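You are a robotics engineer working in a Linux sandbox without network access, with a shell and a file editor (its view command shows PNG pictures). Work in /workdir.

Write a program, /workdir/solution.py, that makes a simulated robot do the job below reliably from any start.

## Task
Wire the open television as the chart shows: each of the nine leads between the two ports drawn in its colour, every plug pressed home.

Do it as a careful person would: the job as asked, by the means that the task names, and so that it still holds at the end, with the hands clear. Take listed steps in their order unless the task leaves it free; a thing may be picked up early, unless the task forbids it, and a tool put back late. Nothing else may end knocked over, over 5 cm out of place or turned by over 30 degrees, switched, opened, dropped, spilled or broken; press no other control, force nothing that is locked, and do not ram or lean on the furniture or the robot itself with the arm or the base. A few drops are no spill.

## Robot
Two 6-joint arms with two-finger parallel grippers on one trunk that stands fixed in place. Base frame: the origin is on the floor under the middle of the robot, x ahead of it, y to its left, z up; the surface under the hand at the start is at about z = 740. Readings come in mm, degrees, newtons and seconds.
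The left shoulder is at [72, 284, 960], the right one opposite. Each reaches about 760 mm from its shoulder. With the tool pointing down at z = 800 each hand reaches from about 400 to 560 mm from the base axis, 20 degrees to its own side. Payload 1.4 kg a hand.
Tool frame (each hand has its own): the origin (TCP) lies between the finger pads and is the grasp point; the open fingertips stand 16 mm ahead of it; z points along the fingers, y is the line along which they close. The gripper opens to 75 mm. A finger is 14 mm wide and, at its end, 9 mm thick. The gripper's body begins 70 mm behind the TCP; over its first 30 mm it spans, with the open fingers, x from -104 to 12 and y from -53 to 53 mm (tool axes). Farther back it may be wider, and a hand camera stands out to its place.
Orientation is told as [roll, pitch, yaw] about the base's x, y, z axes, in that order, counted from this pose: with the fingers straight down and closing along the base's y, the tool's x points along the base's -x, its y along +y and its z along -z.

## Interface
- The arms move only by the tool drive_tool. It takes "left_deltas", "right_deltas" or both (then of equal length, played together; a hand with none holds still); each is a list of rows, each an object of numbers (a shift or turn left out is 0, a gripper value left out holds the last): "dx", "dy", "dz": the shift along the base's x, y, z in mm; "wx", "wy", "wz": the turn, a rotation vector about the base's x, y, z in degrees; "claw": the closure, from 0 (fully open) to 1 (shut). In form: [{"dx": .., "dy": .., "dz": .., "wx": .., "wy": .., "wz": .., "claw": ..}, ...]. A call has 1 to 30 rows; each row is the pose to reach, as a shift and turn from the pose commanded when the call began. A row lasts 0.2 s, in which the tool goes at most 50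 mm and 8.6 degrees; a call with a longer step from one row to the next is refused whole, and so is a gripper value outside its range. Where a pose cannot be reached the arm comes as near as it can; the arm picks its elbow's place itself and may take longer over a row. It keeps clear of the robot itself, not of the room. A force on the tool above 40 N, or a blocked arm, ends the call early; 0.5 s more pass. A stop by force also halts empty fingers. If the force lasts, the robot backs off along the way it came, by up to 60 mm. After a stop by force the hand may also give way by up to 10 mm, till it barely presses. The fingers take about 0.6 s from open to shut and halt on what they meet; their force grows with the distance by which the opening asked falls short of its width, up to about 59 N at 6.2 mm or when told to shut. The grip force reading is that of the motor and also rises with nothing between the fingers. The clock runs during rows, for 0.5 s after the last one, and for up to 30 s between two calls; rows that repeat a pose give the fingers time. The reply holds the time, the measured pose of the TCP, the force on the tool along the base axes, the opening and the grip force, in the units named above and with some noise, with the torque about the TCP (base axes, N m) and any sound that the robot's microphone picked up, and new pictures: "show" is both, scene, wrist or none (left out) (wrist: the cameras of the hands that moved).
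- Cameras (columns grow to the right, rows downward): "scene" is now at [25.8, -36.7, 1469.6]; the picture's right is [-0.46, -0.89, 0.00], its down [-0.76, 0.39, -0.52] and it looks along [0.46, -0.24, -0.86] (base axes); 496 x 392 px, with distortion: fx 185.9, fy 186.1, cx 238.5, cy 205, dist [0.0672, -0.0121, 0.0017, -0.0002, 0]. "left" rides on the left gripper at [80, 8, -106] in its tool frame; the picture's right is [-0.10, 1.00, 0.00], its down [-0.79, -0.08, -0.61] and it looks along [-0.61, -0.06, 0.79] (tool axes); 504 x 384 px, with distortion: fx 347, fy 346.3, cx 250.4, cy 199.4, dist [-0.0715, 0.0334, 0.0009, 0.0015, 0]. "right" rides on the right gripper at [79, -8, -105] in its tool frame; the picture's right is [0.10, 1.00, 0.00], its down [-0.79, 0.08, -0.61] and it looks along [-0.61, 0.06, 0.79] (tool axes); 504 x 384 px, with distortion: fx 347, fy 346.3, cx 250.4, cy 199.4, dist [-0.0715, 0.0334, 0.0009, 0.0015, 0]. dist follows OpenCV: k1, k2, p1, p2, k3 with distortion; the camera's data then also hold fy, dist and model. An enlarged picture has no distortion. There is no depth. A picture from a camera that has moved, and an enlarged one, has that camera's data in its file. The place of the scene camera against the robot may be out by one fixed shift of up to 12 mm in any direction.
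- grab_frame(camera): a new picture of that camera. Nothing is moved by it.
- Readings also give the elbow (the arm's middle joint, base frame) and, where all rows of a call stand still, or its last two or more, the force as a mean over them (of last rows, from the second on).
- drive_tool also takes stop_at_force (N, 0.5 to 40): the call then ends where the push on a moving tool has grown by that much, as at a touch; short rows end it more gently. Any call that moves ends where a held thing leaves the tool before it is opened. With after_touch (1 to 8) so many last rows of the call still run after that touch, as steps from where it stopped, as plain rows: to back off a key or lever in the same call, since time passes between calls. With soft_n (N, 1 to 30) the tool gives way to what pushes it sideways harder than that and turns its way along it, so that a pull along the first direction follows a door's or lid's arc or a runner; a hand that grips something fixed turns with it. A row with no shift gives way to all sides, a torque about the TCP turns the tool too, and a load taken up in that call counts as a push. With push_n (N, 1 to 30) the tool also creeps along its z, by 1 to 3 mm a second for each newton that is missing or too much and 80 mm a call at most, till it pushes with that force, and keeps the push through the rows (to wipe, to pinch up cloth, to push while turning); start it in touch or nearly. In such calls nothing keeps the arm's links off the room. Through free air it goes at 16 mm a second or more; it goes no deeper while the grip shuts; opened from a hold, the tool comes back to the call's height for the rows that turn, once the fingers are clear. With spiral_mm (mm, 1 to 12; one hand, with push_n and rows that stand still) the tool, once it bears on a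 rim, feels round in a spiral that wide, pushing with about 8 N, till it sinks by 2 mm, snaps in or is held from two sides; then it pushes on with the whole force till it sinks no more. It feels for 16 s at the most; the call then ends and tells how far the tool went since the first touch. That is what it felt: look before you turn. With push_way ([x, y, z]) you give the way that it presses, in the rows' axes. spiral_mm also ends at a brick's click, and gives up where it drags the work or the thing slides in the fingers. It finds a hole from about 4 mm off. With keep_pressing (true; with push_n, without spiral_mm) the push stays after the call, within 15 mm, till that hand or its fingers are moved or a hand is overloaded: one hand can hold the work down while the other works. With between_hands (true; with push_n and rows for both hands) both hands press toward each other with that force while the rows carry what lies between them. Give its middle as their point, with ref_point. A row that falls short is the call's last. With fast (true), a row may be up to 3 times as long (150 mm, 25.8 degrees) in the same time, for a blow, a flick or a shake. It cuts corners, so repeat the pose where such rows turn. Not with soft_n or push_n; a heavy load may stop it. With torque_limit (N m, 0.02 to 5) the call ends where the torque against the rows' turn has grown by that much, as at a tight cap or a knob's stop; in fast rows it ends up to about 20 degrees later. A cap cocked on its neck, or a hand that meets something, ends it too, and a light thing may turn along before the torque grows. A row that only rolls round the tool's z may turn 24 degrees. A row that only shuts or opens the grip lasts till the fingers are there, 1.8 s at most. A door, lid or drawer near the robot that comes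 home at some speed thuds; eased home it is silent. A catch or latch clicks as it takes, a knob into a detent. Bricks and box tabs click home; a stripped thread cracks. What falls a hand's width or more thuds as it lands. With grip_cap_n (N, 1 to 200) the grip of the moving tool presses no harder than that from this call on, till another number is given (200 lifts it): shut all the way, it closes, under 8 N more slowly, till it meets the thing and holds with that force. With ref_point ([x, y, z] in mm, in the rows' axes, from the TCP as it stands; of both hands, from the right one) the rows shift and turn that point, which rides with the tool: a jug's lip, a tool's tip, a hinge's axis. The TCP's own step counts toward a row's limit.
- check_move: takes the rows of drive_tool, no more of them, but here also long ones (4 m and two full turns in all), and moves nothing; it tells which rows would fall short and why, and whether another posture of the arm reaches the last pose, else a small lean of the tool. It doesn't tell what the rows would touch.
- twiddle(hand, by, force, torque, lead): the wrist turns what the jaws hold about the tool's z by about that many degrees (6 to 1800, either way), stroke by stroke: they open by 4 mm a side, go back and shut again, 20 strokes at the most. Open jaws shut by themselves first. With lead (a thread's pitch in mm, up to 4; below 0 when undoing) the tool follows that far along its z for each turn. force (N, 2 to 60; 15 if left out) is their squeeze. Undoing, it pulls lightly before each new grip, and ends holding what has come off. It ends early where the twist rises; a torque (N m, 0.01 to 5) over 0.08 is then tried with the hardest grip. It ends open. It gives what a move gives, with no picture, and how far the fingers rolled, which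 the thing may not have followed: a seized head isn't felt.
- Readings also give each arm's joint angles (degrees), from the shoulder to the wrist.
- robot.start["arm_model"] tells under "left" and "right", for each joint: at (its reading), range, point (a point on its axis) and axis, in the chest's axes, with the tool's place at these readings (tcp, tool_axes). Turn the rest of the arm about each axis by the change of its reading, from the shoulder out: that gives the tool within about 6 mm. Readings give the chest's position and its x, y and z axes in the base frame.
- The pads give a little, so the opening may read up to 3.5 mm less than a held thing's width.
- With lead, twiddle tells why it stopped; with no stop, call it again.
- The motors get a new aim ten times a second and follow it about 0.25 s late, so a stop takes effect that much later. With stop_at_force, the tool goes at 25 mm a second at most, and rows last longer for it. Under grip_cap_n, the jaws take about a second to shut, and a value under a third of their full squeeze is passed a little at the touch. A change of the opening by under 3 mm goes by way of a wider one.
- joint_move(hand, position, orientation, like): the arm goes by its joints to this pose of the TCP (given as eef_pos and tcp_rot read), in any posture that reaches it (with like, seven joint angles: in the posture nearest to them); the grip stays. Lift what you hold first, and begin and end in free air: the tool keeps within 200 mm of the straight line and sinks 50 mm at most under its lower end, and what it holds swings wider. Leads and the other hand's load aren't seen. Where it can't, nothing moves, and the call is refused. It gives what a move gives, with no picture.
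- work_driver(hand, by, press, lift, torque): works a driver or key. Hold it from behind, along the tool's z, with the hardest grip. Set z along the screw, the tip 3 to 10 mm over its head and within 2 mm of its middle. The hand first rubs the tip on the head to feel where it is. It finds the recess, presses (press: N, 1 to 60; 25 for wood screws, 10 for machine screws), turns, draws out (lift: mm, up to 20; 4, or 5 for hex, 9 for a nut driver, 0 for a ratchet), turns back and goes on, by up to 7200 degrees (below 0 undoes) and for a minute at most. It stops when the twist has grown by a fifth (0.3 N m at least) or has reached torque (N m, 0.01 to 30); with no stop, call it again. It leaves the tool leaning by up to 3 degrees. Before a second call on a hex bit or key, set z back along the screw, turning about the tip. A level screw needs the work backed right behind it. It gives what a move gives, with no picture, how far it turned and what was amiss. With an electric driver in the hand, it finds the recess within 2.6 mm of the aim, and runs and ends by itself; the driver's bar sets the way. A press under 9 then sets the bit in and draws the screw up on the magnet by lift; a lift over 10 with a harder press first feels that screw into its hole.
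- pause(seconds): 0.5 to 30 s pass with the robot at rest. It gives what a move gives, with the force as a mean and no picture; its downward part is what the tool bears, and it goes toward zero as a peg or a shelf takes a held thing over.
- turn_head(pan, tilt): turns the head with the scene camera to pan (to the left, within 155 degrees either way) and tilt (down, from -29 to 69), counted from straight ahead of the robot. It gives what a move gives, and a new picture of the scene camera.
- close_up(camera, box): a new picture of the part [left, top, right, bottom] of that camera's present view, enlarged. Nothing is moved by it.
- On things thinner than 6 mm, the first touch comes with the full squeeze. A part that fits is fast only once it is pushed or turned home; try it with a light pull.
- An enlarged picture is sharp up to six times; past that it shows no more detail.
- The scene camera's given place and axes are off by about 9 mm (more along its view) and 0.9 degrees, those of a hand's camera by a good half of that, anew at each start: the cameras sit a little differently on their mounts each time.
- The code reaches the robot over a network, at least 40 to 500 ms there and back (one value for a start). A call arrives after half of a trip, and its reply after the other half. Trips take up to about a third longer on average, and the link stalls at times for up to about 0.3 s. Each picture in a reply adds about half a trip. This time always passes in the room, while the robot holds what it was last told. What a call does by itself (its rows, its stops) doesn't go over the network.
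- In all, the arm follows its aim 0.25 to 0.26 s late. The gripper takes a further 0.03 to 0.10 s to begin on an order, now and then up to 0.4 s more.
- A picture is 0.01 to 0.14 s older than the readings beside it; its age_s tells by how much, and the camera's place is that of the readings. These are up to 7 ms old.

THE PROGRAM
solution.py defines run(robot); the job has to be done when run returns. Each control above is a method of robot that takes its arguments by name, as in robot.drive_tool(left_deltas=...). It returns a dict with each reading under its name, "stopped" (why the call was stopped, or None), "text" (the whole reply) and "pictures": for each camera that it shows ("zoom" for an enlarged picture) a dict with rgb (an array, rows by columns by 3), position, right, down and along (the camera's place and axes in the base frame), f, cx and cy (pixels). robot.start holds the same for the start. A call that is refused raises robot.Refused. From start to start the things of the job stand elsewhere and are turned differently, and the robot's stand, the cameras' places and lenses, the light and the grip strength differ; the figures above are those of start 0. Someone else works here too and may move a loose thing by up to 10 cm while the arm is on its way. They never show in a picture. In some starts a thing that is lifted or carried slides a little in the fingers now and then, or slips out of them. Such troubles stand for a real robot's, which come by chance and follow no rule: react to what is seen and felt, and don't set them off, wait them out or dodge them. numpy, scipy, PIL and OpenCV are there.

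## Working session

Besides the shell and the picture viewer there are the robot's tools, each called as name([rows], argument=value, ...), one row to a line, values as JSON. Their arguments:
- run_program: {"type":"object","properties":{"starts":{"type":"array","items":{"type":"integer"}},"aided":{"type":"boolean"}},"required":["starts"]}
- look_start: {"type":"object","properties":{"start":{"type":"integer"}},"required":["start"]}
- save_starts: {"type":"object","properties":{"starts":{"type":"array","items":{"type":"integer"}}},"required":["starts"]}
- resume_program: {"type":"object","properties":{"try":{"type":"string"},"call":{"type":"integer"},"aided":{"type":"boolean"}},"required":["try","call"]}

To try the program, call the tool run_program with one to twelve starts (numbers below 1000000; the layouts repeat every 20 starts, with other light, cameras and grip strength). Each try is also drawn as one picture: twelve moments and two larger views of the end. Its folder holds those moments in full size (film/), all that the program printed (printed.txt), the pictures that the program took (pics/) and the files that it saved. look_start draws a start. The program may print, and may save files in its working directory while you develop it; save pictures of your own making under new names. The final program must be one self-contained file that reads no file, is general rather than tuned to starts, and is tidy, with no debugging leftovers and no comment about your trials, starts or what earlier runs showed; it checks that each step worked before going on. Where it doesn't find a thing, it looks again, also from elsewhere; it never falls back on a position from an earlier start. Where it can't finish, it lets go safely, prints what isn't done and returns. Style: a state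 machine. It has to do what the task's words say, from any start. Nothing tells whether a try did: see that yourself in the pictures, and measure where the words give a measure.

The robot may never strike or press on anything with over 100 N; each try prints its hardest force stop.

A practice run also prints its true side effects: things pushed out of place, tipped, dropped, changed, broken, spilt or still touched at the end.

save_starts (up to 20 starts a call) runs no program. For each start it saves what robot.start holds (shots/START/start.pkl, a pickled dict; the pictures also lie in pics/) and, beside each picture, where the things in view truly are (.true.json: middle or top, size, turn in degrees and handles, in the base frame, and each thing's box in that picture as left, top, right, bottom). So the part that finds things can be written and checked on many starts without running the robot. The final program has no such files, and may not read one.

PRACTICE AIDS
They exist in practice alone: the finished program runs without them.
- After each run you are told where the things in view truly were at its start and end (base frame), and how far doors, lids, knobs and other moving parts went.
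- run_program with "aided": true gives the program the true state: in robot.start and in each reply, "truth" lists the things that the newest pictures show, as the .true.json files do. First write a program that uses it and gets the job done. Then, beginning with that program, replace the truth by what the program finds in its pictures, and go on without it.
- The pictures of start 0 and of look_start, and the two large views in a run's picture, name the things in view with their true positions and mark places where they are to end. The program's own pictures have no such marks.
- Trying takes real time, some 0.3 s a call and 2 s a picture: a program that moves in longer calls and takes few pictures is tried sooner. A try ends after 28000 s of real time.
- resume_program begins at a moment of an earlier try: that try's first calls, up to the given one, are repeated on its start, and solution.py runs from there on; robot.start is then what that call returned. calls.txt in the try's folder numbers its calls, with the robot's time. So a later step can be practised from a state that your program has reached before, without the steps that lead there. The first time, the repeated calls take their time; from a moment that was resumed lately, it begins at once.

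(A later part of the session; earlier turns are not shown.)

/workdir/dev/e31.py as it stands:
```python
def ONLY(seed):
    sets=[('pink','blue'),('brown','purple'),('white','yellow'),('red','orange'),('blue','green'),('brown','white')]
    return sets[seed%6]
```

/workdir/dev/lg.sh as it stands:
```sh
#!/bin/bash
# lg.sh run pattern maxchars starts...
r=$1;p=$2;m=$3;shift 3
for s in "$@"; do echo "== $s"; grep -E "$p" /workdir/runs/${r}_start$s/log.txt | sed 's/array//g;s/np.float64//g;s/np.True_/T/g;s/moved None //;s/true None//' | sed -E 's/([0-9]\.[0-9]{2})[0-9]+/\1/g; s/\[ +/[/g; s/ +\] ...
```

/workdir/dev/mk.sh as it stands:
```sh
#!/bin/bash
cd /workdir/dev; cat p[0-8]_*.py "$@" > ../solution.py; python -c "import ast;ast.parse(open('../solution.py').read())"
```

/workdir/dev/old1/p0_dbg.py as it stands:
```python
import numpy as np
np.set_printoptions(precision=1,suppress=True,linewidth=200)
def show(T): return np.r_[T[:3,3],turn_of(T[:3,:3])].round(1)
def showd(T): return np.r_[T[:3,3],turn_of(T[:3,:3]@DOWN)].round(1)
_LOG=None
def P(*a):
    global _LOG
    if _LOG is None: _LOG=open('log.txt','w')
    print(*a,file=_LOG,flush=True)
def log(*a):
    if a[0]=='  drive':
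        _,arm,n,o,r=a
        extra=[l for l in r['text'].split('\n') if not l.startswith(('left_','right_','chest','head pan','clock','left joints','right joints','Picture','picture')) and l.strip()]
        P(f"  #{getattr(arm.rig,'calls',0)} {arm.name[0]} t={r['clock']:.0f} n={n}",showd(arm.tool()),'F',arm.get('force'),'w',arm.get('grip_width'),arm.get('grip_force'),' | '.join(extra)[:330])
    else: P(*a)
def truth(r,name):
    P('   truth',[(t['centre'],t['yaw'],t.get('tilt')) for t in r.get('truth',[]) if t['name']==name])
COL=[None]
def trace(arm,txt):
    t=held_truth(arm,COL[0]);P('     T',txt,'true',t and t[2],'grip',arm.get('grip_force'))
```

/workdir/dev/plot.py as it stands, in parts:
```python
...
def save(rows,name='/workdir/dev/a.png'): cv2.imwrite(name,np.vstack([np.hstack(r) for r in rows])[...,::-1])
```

run_program(starts=[60,62,63,64,69,74], aided=true)

```text
start 60: the program crashed; ended at 14 s after 8 calls; force stops 0; side effects: none; picture: runs/049_start60/film.png
truly, at the start (base frame, mm): yellow lead middle [388.0, -165.0, 746.0]; yellow plug middle [275.0, -165.0, 748.0], turned -90.0 degrees; yellow plug middle [501.0, -165.0, 748.0], turned -90.0 degrees; blue lead middle [388.0, -200.0, 746.0]; blue plug middle [275.0, -200.0, 748.0], turned -90.0 degrees; blue plug middle [501.0, -200.0, 748.0], turned -90.0 degrees; brown lead middle [388.0, -235.0, 746.0]; brown plug middle [275.0, -235.0, 748.0], turned -90.0 degrees; brown plug middle [501.0, -235.0, 748.0], turned -90.0 degrees; green lead middle [388.0, -270.0, 746.0]; green plug middle [275.0, -270.0, 748.0], turned -90.0 degrees; green plug middle [501.0, -270.0, 748.0], turned -90.0 degrees; white lead middle [388.0, -305.0, 746.0]; white plug middle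 [275.0, -305.0, 748.0], turned -90.0 degrees; white plug middle [501.0, -305.0, 748.0], turned -90.0 degrees; pink lead middle [388.0, -340.0, 746.0]
truly, at the end (base frame, mm): yellow lead middle [388.0, -165.0, 746.0]; yellow plug middle [275.0, -165.0, 748.0], turned -90.0 degrees; yellow plug middle [501.0, -165.0, 748.0], turned -90.0 degrees; blue lead middle [388.0, -200.0, 746.0]; blue plug middle [275.0, -200.0, 748.0], turned -90.0 degrees; blue plug middle [501.0, -200.0, 748.0], turned -90.0 degrees; brown lead middle [388.0, -235.0, 746.0]; brown plug middle [275.0, -235.0, 748.0], turned -90.0 degrees; brown plug middle [501.0, -235.0, 748.0], turned -90.0 degrees; green lead middle [388.0, -270.0, 746.0]; green plug middle [275.0, -270.0, 748.0], turned -90.0 degrees; green plug middle [501.0, -270.0, 748.0], turned -90.0 degrees; white lead middle [388.0, -305.0, 746.0]; white plug middle [275.0, -305.0, 748.0], turned -90.0 degrees; white plug middle [501.0, -305.0, 748.0], turned -90.0 degrees; pink lead middle [388.0, -340.0, 746.0]
Traceback (most recent call last):
  File "solution.py", line 1750, in run
    Job(robot).run()
    ~~~~~~~~~~~~~~^^
  File "solution.py", line 1436, in run
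    following = state()
  File "solution.py", line 1539, in draw_tray
    dbg_tray(self)
    ~~~~~~~~^^^^^^
  File "solution.py", line 50, in dbg_tray
    def dbg_tray(job): P('  tray truth',[(t['name'][:3],t['centre'],t['yaw']) for t in _TRUTH[0] if t['name'].endswith('lead')][:3])
                                                                    ~^^^^^^^
KeyError: 'yaw'

start 62: the program crashed; ended at 14 s after 8 calls; force stops 0; side effects: none; picture: runs/049_start62/film.png
truly, at the start (base frame, mm): yellow lead middle [391.0, -218.0, 746.0]; yellow plug middle [278.0, -211.0, 748.0], turned -94.0 degrees; yellow plug middle [504.0, -226.0, 748.0], turned -94.0 degrees; blue lead middle [389.0, -253.0, 746.0]; blue plug middle [276.0, -246.0, 748.0], turned -94.0 degrees; blue plug middle [501.0, -261.0, 748.0], turned -94.0 degrees; brown lead middle [386.0, -288.0, 746.0]; brown plug middle [274.0, -280.0, 748.0], turned -94.0 degrees; brown plug middle [499.0, -296.0, 748.0], turned -94.0 degrees; green lead middle [384.0, -323.0, 746.0]; green plug middle [271.0, -315.0, 748.0], turned -94.0 degrees; green plug middle [497.0, -331.0, 748.0], turned -94.0 degrees; white lead middle [382.0, -358.0, 746.0]; white plug middle [269.0, -350.0, 748.0], turned -94.0 degrees; white plug middle [494.0, -366.0, 748.0], turned -94.0 degrees; pink lead middle [379.0, -393.0, 746.0]
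truly, at the end (base frame, mm): yellow lead middle [391.0, -218.0, 746.0]; yellow plug middle [278.0, -211.0, 748.0], turned -94.0 degrees; yellow plug middle [504.0, -226.0, 748.0], turned -94.0 degrees; blue lead middle [389.0, -253.0, 746.0]; blue plug middle [276.0, -246.0, 748.0], turned -94.0 degrees; blue plug middle [501.0, -261.0, 748.0], turned -94.0 degrees; brown lead middle [386.0, -288.0, 746.0]; brown plug middle [274.0, -280.0, 748.0], turned -94.0 degrees; brown plug middle [499.0, -296.0, 748.0], turned -94.0 degrees; green lead middle [384.0, -323.0, 746.0]; green plug middle [271.0, -315.0, 748.0], turned -94.0 degrees; green plug middle [497.0, -331.0, 748.0], turned -94.0 degrees; white lead middle [382.0, -358.0, 746.0]; white plug middle [269.0, -350.0, 748.0], turned -94.0 degrees; white plug middle [494.0, -366.0, 748.0], turned -94.0 degrees; pink lead middle [379.0, -393.0, 746.0]
Traceback (most recent call last):
  File "solution.py", line 1750, in run
    Job(robot).run()
    ~~~~~~~~~~~~~~^^
  File "solution.py", line 1436, in run
    following = state()
  File "solution.py", line 1539, in draw_tray
    dbg_tray(self)
    ~~~~~~~~^^^^^^
  File "solution.py", line 50, in dbg_tray
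    def dbg_tray(job): P('  tray truth',[(t['name'][:3],t['centre'],t['yaw']) for t in _TRUTH[0] if t['name'].endswith('lead')][:3])
                                                                    ~^^^^^^^
KeyError: 'yaw'

start 63: the program crashed; ended at 15 s after 8 calls; force stops 0; side effects: none; picture: runs/049_start63/film.png
truly, at the start (base frame, mm): yellow lead middle [382.0, -165.0, 746.0]; yellow plug middle [269.0, -174.0, 748.0], turned -86.0 degrees; yellow plug middle [494.0, -157.0, 748.0], turned -86.0 degrees; blue lead middle [384.0, -200.0, 746.0]; blue plug middle [272.0, -209.0, 748.0], turned -86.0 degrees; blue plug middle [497.0, -192.0, 748.0], turned -86.0 degrees; brown lead middle [387.0, -235.0, 746.0]; brown plug middle [274.0, -244.0, 748.0], turned -86.0 degrees; brown plug middle [500.0, -227.0, 748.0], turned -86.0 degrees; green lead middle [390.0, -270.0, 746.0]; green plug middle [277.0, -279.0, 748.0], turned -86.0 degrees; green plug middle [502.0, -261.0, 748.0], turned -86.0 degrees; white lead middle [392.0, -305.0, 746.0]; white plug middle [280.0, -313.0, 748.0], turned -86.0 degrees; white plug middle [505.0, -296.0, 748.0], turned -86.0 degrees; pink lead middle [395.0, -340.0, 746.0]
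truly, at the end (base frame, mm): yellow lead middle [382.0, -165.0, 746.0]; yellow plug middle [269.0, -174.0, 748.0], turned -86.0 degrees; yellow plug middle [494.0, -157.0, 748.0], turned -86.0 degrees; blue lead middle [384.0, -200.0, 746.0]; blue plug middle [272.0, -209.0, 748.0], turned -86.0 degrees; blue plug middle [497.0, -192.0, 748.0], turned -86.0 degrees; brown lead middle [387.0, -235.0, 746.0]; brown plug middle [274.0, -244.0, 748.0], turned -86.0 degrees; brown plug middle [500.0, -227.0, 748.0], turned -86.0 degrees; green lead middle [390.0, -270.0, 746.0]; green plug middle [277.0, -279.0, 748.0], turned -86.0 degrees; green plug middle [502.0, -261.0, 748.0], turned -86.0 degrees; white lead middle [392.0, -305.0, 746.0]; white plug middle [280.0, -313.0, 748.0], turned -86.0 degrees; white plug middle [505.0, -296.0, 748.0], turned -86.0 degrees; pink lead middle [395.0, -340.0, 746.0]
Traceback (most recent call last):
  File "solution.py", line 1750, in run
    Job(robot).run()
    ~~~~~~~~~~~~~~^^
  File "solution.py", line 1436, in run
    following = state()
  File "solution.py", line 1539, in draw_tray
    dbg_tray(self)
    ~~~~~~~~^^^^^^
  File "solution.py", line 50, in dbg_tray
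    def dbg_tray(job): P('  tray truth',[(t['name'][:3],t['centre'],t['yaw']) for t in _TRUTH[0] if t['name'].endswith('lead')][:3])
                                                                    ~^^^^^^^
KeyError: 'yaw'

start 64: the program crashed; ended at 16 s after 8 calls; force stops 0; side effects: none; picture: runs/049_start64/film.png
truly, at the start (base frame, mm): yellow lead middle [350.0, -215.0, 746.0]; yellow plug middle [237.0, -212.0, 748.0], turned -92.0 degrees; yellow plug middle [463.0, -218.0, 748.0], turned -92.0 degrees; blue lead middle [349.0, -250.0, 746.0]; blue plug middle [236.0, -247.0, 748.0], turned -92.0 degrees; blue plug middle [462.0, -253.0, 748.0], turned -92.0 degrees; brown lead middle [348.0, -285.0, 746.0]; brown plug middle [235.0, -282.0, 748.0], turned -92.0 degrees; brown plug middle [461.0, -288.0, 748.0], turned -92.0 degrees; green lead middle [347.0, -320.0, 746.0]; green plug middle [234.0, -317.0, 748.0], turned -92.0 degrees; green plug middle [460.0, -323.0, 748.0], turned -92.0 degrees; white lead middle [346.0, -355.0, 746.0]; white plug middle [233.0, -352.0, 748.0], turned -92.0 degrees; white plug middle [459.0, -358.0, 748.0], turned -92.0 degrees; pink lead middle [345.0, -390.0, 746.0]
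truly, at the end (base frame, mm): yellow lead middle [350.0, -215.0, 746.0]; yellow plug middle [237.0, -212.0, 748.0], turned -92.0 degrees; yellow plug middle [463.0, -218.0, 748.0], turned -92.0 degrees; blue lead middle [349.0, -250.0, 746.0]; blue plug middle [236.0, -247.0, 748.0], turned -92.0 degrees; blue plug middle [462.0, -253.0, 748.0], turned -92.0 degrees; brown lead middle [348.0, -285.0, 746.0]; brown plug middle [235.0, -282.0, 748.0], turned -92.0 degrees; brown plug middle [461.0, -288.0, 748.0], turned -92.0 degrees; green lead middle [347.0, -320.0, 746.0]; green plug middle [234.0, -317.0, 748.0], turned -92.0 degrees; green plug middle [460.0, -323.0, 748.0], turned -92.0 degrees; white lead middle [346.0, -355.0, 746.0]; white plug middle [233.0, -352.0, 748.0], turned -92.0 degrees; white plug middle [459.0, -358.0, 748.0], turned -92.0 degrees; pink lead middle [345.0, -390.0, 746.0]
Traceback (most recent call last):
  File "solution.py", line 1750, in run
    Job(robot).run()
    ~~~~~~~~~~~~~~^^
  File "solution.py", line 1436, in run
    following = state()
  File "solution.py", line 1539, in draw_tray
    dbg_tray(self)
    ~~~~~~~~^^^^^^
  File "solution.py", line 50, in dbg_tray
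    def dbg_tray(job): P('  tray truth',[(t['name'][:3],t['centre'],t['yaw']) for t in _TRUTH[0] if t['name'].endswith('lead')][:3])
                                                                    ~^^^^^^^
KeyError: 'yaw'

start 69: the program crashed; ended at 15 s after 8 calls; force stops 0; side effects: none; picture: runs/049_start69/film.png
truly, at the start (base frame, mm): yellow lead middle [338.0, -165.0, 746.0]; yellow plug middle [225.0, -165.0, 748.0], turned -90.0 degrees; yellow plug middle [451.0, -165.0, 748.0], turned -90.0 degrees; blue lead middle [338.0, -200.0, 746.0]; blue plug middle [225.0, -200.0, 748.0], turned -90.0 degrees; blue plug middle [451.0, -200.0, 748.0], turned -90.0 degrees; brown lead middle [338.0, -235.0, 746.0]; brown plug middle [225.0, -235.0, 748.0], turned -90.0 degrees; brown plug middle [451.0, -235.0, 748.0], turned -90.0 degrees; green lead middle [338.0, -270.0, 746.0]; green plug middle [225.0, -270.0, 748.0], turned -90.0 degrees; green plug middle [451.0, -270.0, 748.0], turned -90.0 degrees; white lead middle [338.0, -305.0, 746.0]; white plug middle [225.0, -305.0, 748.0], turned -90.0 degrees; white plug middle [451.0, -305.0, 748.0], turned -90.0 degrees; pink lead middle [338.0, -340.0, 746.0]
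truly, at the end (base frame, mm): yellow lead middle [338.0, -165.0, 746.0]; yellow plug middle [225.0, -165.0, 748.0], turned -90.0 degrees; yellow plug middle [451.0, -165.0, 748.0], turned -90.0 degrees; blue lead middle [338.0, -200.0, 746.0]; blue plug middle [225.0, -200.0, 748.0], turned -90.0 degrees; blue plug middle [451.0, -200.0, 748.0], turned -90.0 degrees; brown lead middle [338.0, -235.0, 746.0]; brown plug middle [225.0, -235.0, 748.0], turned -90.0 degrees; brown plug middle [451.0, -235.0, 748.0], turned -90.0 degrees; green lead middle [338.0, -270.0, 746.0]; green plug middle [225.0, -270.0, 748.0], turned -90.0 degrees; green plug middle [451.0, -270.0, 748.0], turned -90.0 degrees; white lead middle [338.0, -305.0, 746.0]; white plug middle [225.0, -305.0, 748.0], turned -90.0 degrees; white plug middle [451.0, -305.0, 748.0], turned -90.0 degrees; pink lead middle [338.0, -340.0, 746.0]
Traceback (most recent call last):
  File "solution.py", line 1750, in run
    Job(robot).run()
    ~~~~~~~~~~~~~~^^
  File "solution.py", line 1436, in run
    following = state()
  File "solution.py", line 1539, in draw_tray
    dbg_tray(self)
    ~~~~~~~~^^^^^^
  File "solution.py", line 50, in dbg_tray
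    def dbg_tray(job): P('  tray truth',[(t['name'][:3],t['centre'],t['yaw']) for t in _TRUTH[0] if t['name'].endswith('lead')][:3])
                                                                    ~^^^^^^^
KeyError: 'yaw'

start 74: the program crashed; ended at 14 s after 8 calls; force stops 0; side effects: none; picture: runs/049_start74/film.png
truly, at the start (base frame, mm): yellow lead middle [336.0, -171.0, 746.0]; yellow plug middle [223.0, -174.0, 748.0], turned -89.0 degrees; yellow plug middle [449.0, -169.0, 748.0], turned -89.0 degrees; blue lead middle [337.0, -206.0, 746.0]; blue plug middle [224.0, -209.0, 748.0], turned -89.0 degrees; blue plug middle [450.0, -204.0, 748.0], turned -89.0 degrees; brown lead middle [337.0, -241.0, 746.0]; brown plug middle [224.0, -244.0, 748.0], turned -89.0 degrees; brown plug middle [450.0, -239.0, 748.0], turned -89.0 degrees; green lead middle [338.0, -276.0, 746.0]; green plug middle [225.0, -279.0, 748.0], turned -89.0 degrees; green plug middle [451.0, -274.0, 748.0], turned -89.0 degrees; white lead middle [339.0, -311.0, 746.0]; white plug middle [226.0, -314.0, 748.0], turned -89.0 degrees; white plug middle [452.0, -309.0, 748.0], turned -89.0 degrees; pink lead middle [339.0, -346.0, 746.0]
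truly, at the end (base frame, mm): yellow lead middle [336.0, -171.0, 746.0]; yellow plug middle [223.0, -174.0, 748.0], turned -89.0 degrees; yellow plug middle [449.0, -169.0, 748.0], turned -89.0 degrees; blue lead middle [337.0, -206.0, 746.0]; blue plug middle [224.0, -209.0, 748.0], turned -89.0 degrees; blue plug middle [450.0, -204.0, 748.0], turned -89.0 degrees; brown lead middle [337.0, -241.0, 746.0]; brown plug middle [224.0, -244.0, 748.0], turned -89.0 degrees; brown plug middle [450.0, -239.0, 748.0], turned -89.0 degrees; green lead middle [338.0, -276.0, 746.0]; green plug middle [225.0, -279.0, 748.0], turned -89.0 degrees; green plug middle [451.0, -274.0, 748.0], turned -89.0 degrees; white lead middle [339.0, -311.0, 746.0]; white plug middle [226.0, -314.0, 748.0], turned -89.0 degrees; white plug middle [452.0, -309.0, 748.0], turned -89.0 degrees; pink lead middle [339.0, -346.0, 746.0]
Traceback (most recent call last):
  File "solution.py", line 1750, in run
    Job(robot).run()
    ~~~~~~~~~~~~~~^^
  File "solution.py", line 1436, in run
    following = state()
  File "solution.py", line 1539, in draw_tray
    dbg_tray(self)
    ~~~~~~~~^^^^^^
  File "solution.py", line 50, in dbg_tray
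    def dbg_tray(job): P('  tray truth',[(t['name'][:3],t['centre'],t['yaw']) for t in _TRUTH[0] if t['name'].endswith('lead')][:3])
                                                                    ~^^^^^^^
KeyError: 'yaw'
```

```bash
cd /workdir/dev; sed -i "s/t\['centre'\],t\['yaw'\]) for t in _TRUTH\[0\] if t\['name'\].endswith/t['centre']) for t in _TRUTH[0] if t['name'].endswith/" p0_dbg.py; ./mk.sh e31.py; W=110 ./lg.sh 049 'far|drawn' 900 69 74
```

```text
== 69
 far pink 2.2 [243. -328.5 -39.5] [-5. -325.5 -39.5]; far brown 1.09 [209. -218. -39.5] [-3.5 -219. -39.5]; far white 1.2 [-3.5 -291. -39.5] [-7.2 -123.7 -39.5]; far blue 2.24 [247.5 -189. -39.5] [-0.5 -186. -39.5]; far red 0.71 [302.5 -552. -39.5] [246. -399. -39.5]; far purple 2.17 [241.5 -363. -39.5] [-5. -360. -39.5]; far yellow 0.44 [255. -156. -39.5] [39. -150. -39.5]; far orange 0.45 [204.1 -424. -39.5] [-14. -429. -39.5]; far green 2.12 [246. -259.5 -39.5] [-2. -255. -39.5];drawn 0.0;

== 74
 far pink 2.17 [189. -367.5 -39.5] [-54.5 -366. -39.5]; far brown 1.63 [187.5 -265.5 -39.5] [-53. -264. -39.5]; far white 2.01 [195. -334.5 -39.5] [-54.5 -333. -39.5]; far blue 2.02 [192. -231. -39.5] [-51.5 -231. -39.5]; far red 1.12 [193.5 -435. -39.5] [-60.5 -435. -39.5]; far purple 1.98 [189. -402. -39.5] [-54.5 -400.5 -39.5]; far yellow 0.77 [198. -196.5 -39.5] [-56. -195. -39.5]; far orange 0.62 [193.5 -469.5 -39.5] [-20.1 -479. -39.5]; far green 1.81 [189. -300. -39.5] [-53. -298.5 -39.5];drawn 0.0;
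```

run_program(starts=[74], aided=true)

```text
start 74: the program ran to its end; ended at 618 s after 85 calls; force stops 0; side effects: none; picture: runs/050_start74/film.png
truly, at the start (base frame, mm): yellow lead middle [336.0, -171.0, 746.0]; yellow plug middle [223.0, -174.0, 748.0], turned -89.0 degrees; yellow plug middle [449.0, -169.0, 748.0], turned -89.0 degrees; blue lead middle [337.0, -206.0, 746.0]; blue plug middle [224.0, -209.0, 748.0], turned -89.0 degrees; blue plug middle [450.0, -204.0, 748.0], turned -89.0 degrees; brown lead middle [337.0, -241.0, 746.0]; brown plug middle [224.0, -244.0, 748.0], turned -89.0 degrees; brown plug middle [450.0, -239.0, 748.0], turned -89.0 degrees; green lead middle [338.0, -276.0, 746.0]; green plug middle [225.0, -279.0, 748.0], turned -89.0 degrees; green plug middle [451.0, -274.0, 748.0], turned -89.0 degrees; white lead middle [339.0, -311.0, 746.0]; white plug middle [226.0, -314.0, 748.0], turned -89.0 degrees; white plug middle [452.0, -309.0, 748.0], turned -89.0 degrees; pink lead middle [339.0, -346.0, 746.0]
truly, at the end (base frame, mm): yellow lead middle [270.0, -176.0, 746.0]; yellow plug middle [157.0, -178.0, 748.0], turned -89.0 degrees; yellow plug middle [383.0, -172.0, 748.0], turned -88.0 degrees; blue lead middle [284.0, -210.0, 746.0]; blue plug middle [171.0, -213.0, 748.0], turned -89.0 degrees; blue plug middle [397.0, -206.0, 748.0], turned -88.0 degrees; brown lead middle [271.0, -246.0, 746.0]; brown plug middle [158.0, -248.0, 748.0], turned -89.0 degrees; brown plug middle [384.0, -242.0, 748.0], turned -88.0 degrees; green lead middle [266.0, -277.0, 746.0]; green plug middle [379.0, -276.0, 748.0], turned -92.0 degrees; white lead middle [288.0, -315.0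, 746.0]; white plug middle [401.0, -312.0, 748.0], turned -88.0 degrees; pink lead middle [288.0, -350.0, 746.0]; pink plug middle [401.0, -347.0, 748.0], turned -88.0 degrees; purple lead middle [275.0, -386.0, 746.0]
Stopping: the leads aren't to be seen.
Not done: the pink lead has 0 of its 2 plugs in.
Not done: the brown lead has 0 of its 2 plugs in.
Not done: the white lead has 0 of its 2 plugs in.
Not done: the blue lead has 0 of its 2 plugs in.
Not done: the red lead has 0 of its 2 plugs in.
Not done: the purple lead has 0 of its 2 plugs in.
Not done: the yellow lead has 0 of its 2 plugs in.
Not done: the orange lead has 0 of its 2 plugs in.
Not done: the green lead has 0 of its 2 plugs in.
```

```bash
cd /workdir/dev; W=170 ./lg.sh 050 'STATE|SETB|drawn|drag|cable|truth|  #' 5000 74;  W=60 ./lg.sh 050 'far' 1500 74; cd ../runs/050_start74/pics; ls | head -40 | grep png | tr '\n' ' '
```

```text
== 74
STATE survey None 0.0; #1 l t=4 n=9 [299.6 249.5 998.7 0.2 0.2 -0.1] F [3.1 0. 1.8] w 74.9 ; #2 r t=6 n=7 [99.8 -601.6 1002.7 -0.4 0. 0.] F [0.6 0.6 1.3] w 74.9 ; #3 l t=9 n=11 [98.8 582.1 1001.1 0.4 0.5 -0.1] F [1.2 1.7 0.] w 74.9 ;STATE draw_tray None 10.1;drawn 0.0; tray truth [('yel', [336.0, -171.0, 746.0]), ('blu', [337.0, -206.0, 746.0]), ('bro', [337.0, -241.0, 746.0])]; #9 r t=49 n=21 [80.2 -70.2 151.3 0.5 -0.2 0.] F [2.7 0.7 1.] w 70.1 ; #11 r t=52 n=9 [102. -298.7 33.2 -0.2 -0.4 -0.5] F [0. -1.1 1.2] w 70.1 ;cable -5 1.0; #13 r t=55 n=13 [99.6 -321.9 -13.1 0. -0.1 -0.3] F [0.8 -0.7 0.] w 0.0 ; #14 r t=59 n=15 [99.8 -322. -36.2 0.1 -0. -0.4] F [0.9 -0.6 0.3] w 0.0 ; #15 r t=62 n=15 [99.9 -322.5 -37.3 0.2 0.8 -0.6] F [0.1 0.4 15.4] w 0.0 ; drag -46.0 [-0.4 -0.1 22.9] [0.1 0.4 15.4]; #16 r t=64 n=6 [96. -322.3 -37. -0.2 -8. -0.4] F [2.7 0.4 19.] w 0.0 ; drag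 -42.11 [41.7 0.7 23.9] [2.7 0.4 19.]; #17 r t=66 n=6 [88.4 -322.7 -37.5 -0.6 -15.4 -0.4] F [5. 0.3 18.3] w 0.0 ; drag -34.49 [76.2 0.7 23.9] [5. 0.3 18.3]; #18 r t=67 n=5 [87.6 -322.3 -37.6 -0.7 -17.4 -0.3] F [4.7 -0.5 18.6] w 0.0 right hand out of reach, approached as far as the arm can: row 3 (row 3: the arm would meet th;SETBACK draw_tray a pose was out of reach;STATE recover None 67.3; #20 r t=68 n=1 [85.2 -319.1 -37.2 -0. -16.9 -0.4] F [4.3 1.1 11.1] w 17.0 ; #21 r t=71 n=9 [-10.5 -317.4 80.9 0.9 0.7 -0.5] F [0.3 -1.6 -1.9] w 16.9 ;STATE draw_tray None 71.0; #22 r t=74 n=12 [-252.9 -627.2 176.7 -0.1 17.1 -4.2] F [-0.7 2.7 -1.3] w 16.9 ;SETBACK draw_tray the leads aren't to be seen;STATE recover None 123.1;STATE draw_tray None 123.1; #30 r t=142 n=1 [-259.9 -618.3 211.1 -1.4 17.9 -5.] F [-0.2 0.7 0.2] w 16.9 ;SETBACK draw_tray the leads aren't to be seen;STATE recover None 191.0;STATE draw_tray None 191.0; #38 r t=213 n=1 [-260.4 -618. 211.4 -1.3 18. -5.] F [0.3 0.5 0.] w 16.9 ;SETBACK draw_tray the leads aren't to be seen;STATE recover None 258.0;STATE draw_tray None 258.0; #46 r t=282 n=1 [-260.6 -617.4 212.2 -1.3 18. -4.9] F [-0.7 -0.8 0.3] w 16.9 ;SETBACK draw_tray the leads aren't to be seen;STATE recover None 331.2;STATE draw_tray None 331.2; #54 r t=352 n=1 [-261.1 -617.2 211.9 -1.3 18. -4.9] F [0.3 1.1 0.5] w 16.9 ;SETBACK draw_tray the leads aren't to be seen;STATE recover None 400.8;STATE draw_tray None 400.8; #62 r t=422 n=1 [-261.4 -617.1 212.3 -1.3 18. -4.9] F [0.4 0.4 0.8] w 16.9 ;SETBACK draw_tray the leads aren't to be seen;STATE recover None 470.1;STATE draw_tray None 470.1; #70 r t=490 n=1 [-261. -616.9 212. -1.4 18. -4.9] F [0.4 -0.5 0.] w 16.9 ;SETBACK draw_tray the leads aren't to be seen;STATE recover None 537.4;STATE draw_tray None 537.4; #78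 r t=555 n=1 [-261. -617.1 212.2 -1.3 18. -4.9] F [-0.3 -0.7 0.6] w 16.9 ;SETBACK draw_tray the leads aren't to be seen;

== 74
 far pink 2.16 [189. -367.5 -39.5] [-54.5 -367.5 -39.5]; far brown 1.76 [195. -265.5 -39.5] [-53. -264. -39.5]; far white 1.97 [195. -334.5 -39.5] [-54.5 -334.5 -39.5]; far blue 2.03 [192. -231. -39.5] [-51.5 -231. -39.5]; far red 0.98 [193.5 -436.5 -39.5] [-62. -435. -39.5]; far purple 1.98 [189. -402. -39.5] [-56. -400.5 -39.5]; far yellow 0.78 [198. -198. -39.5] [-56. -195. -39.5]; far orange 0.72 [193.5 -471. -39.5] [-62. -469.5 -39.5]; far green 1.9 [190.5 -300. -39.5] [-53. -298.5 -39.5]; #18 r t=67 n=5 [87.6 -322.3 -37.6 -0.7 -17.4 -0.3] F [4.7 -; far pink 1.69 [139.5 -369. -39.5] [-93.5 -370.5 -39.5]; far brown 0.61 [129. -267. -39.5] [103.5 -469.5 -39.5]; far white 1.66 [131. -249.5 -39.5] [128. -490. -39.5]; far blue 1.27 [141. -232.5 -39.5] [-81.5 -234. -39.5]; far red 0.33 [129. -438. -39.5] [-92. -438. -39.5]; far purple 1.07 [124.5 -403.5 -39.5] [-90.5 -405. -39.5]; far yellow -0.19 [132. -199.5 -39.5] [-75.5 -199.5 -39.5]; far orange 0.54 [182. -585.5 -39.5] [88.8 -481.8 -39.5]; far green 0.84 [121.5 -298.5 -39.5] [-87.5 -298.5 -39.5]; far pink 1.65 [139.5 -370.5 -39.5] [-95. -370.5 -39.5]; far brown 0.55 [105. -471. -39.5] [-80. -474. -39.5]; far white 1.63 [128.2 -251.2 -39.5] [123.7 -492.8 -39.5]; far blue 1.1 [142.5 -234. -39.5] [-53.7 -221.7 -39.5]; far red 0.06 [110. -496. -39.5] [108.5 -248. -39.5]; far purple 0.32 [129. -405. -39.5] [-84.5 -405. -39.5]; far yellow 0.3 [4.3 -589.7 -39.5] [-13. -428.5 -39.5]; far orange 0.33 [87.1 -461.5 -39.5] [-22. -601

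000_left.png 000_right.png 000_scene.png 005_scene.png 006_scene.png 007_zoom.png 008_scene.png 009_zoom.png 012_right.png 014_right.png 023_zoom.png 029_scene.png 030_zoom.png 031_scene.png 032_zoom.png 033_scene.png 034_zoom.png 035_zoom.png 038_scene.png 039_zoom.png 
```

```bash
cd /workdir/runs/050_start74/pics; python -c "
from PIL import Image
ims=[Image.open(f).convert('RGB').resize((700,550)) for f in ['009_zoom.png','030_zoom.png']]
W=Image.new('RGB',(1400,550))
for i,m in enumerate(ims): W.paste(m,(700*(i%2),550*(i//2)))
W.save('/workdir/dev/a.png')"
```

```text
(no output)
```

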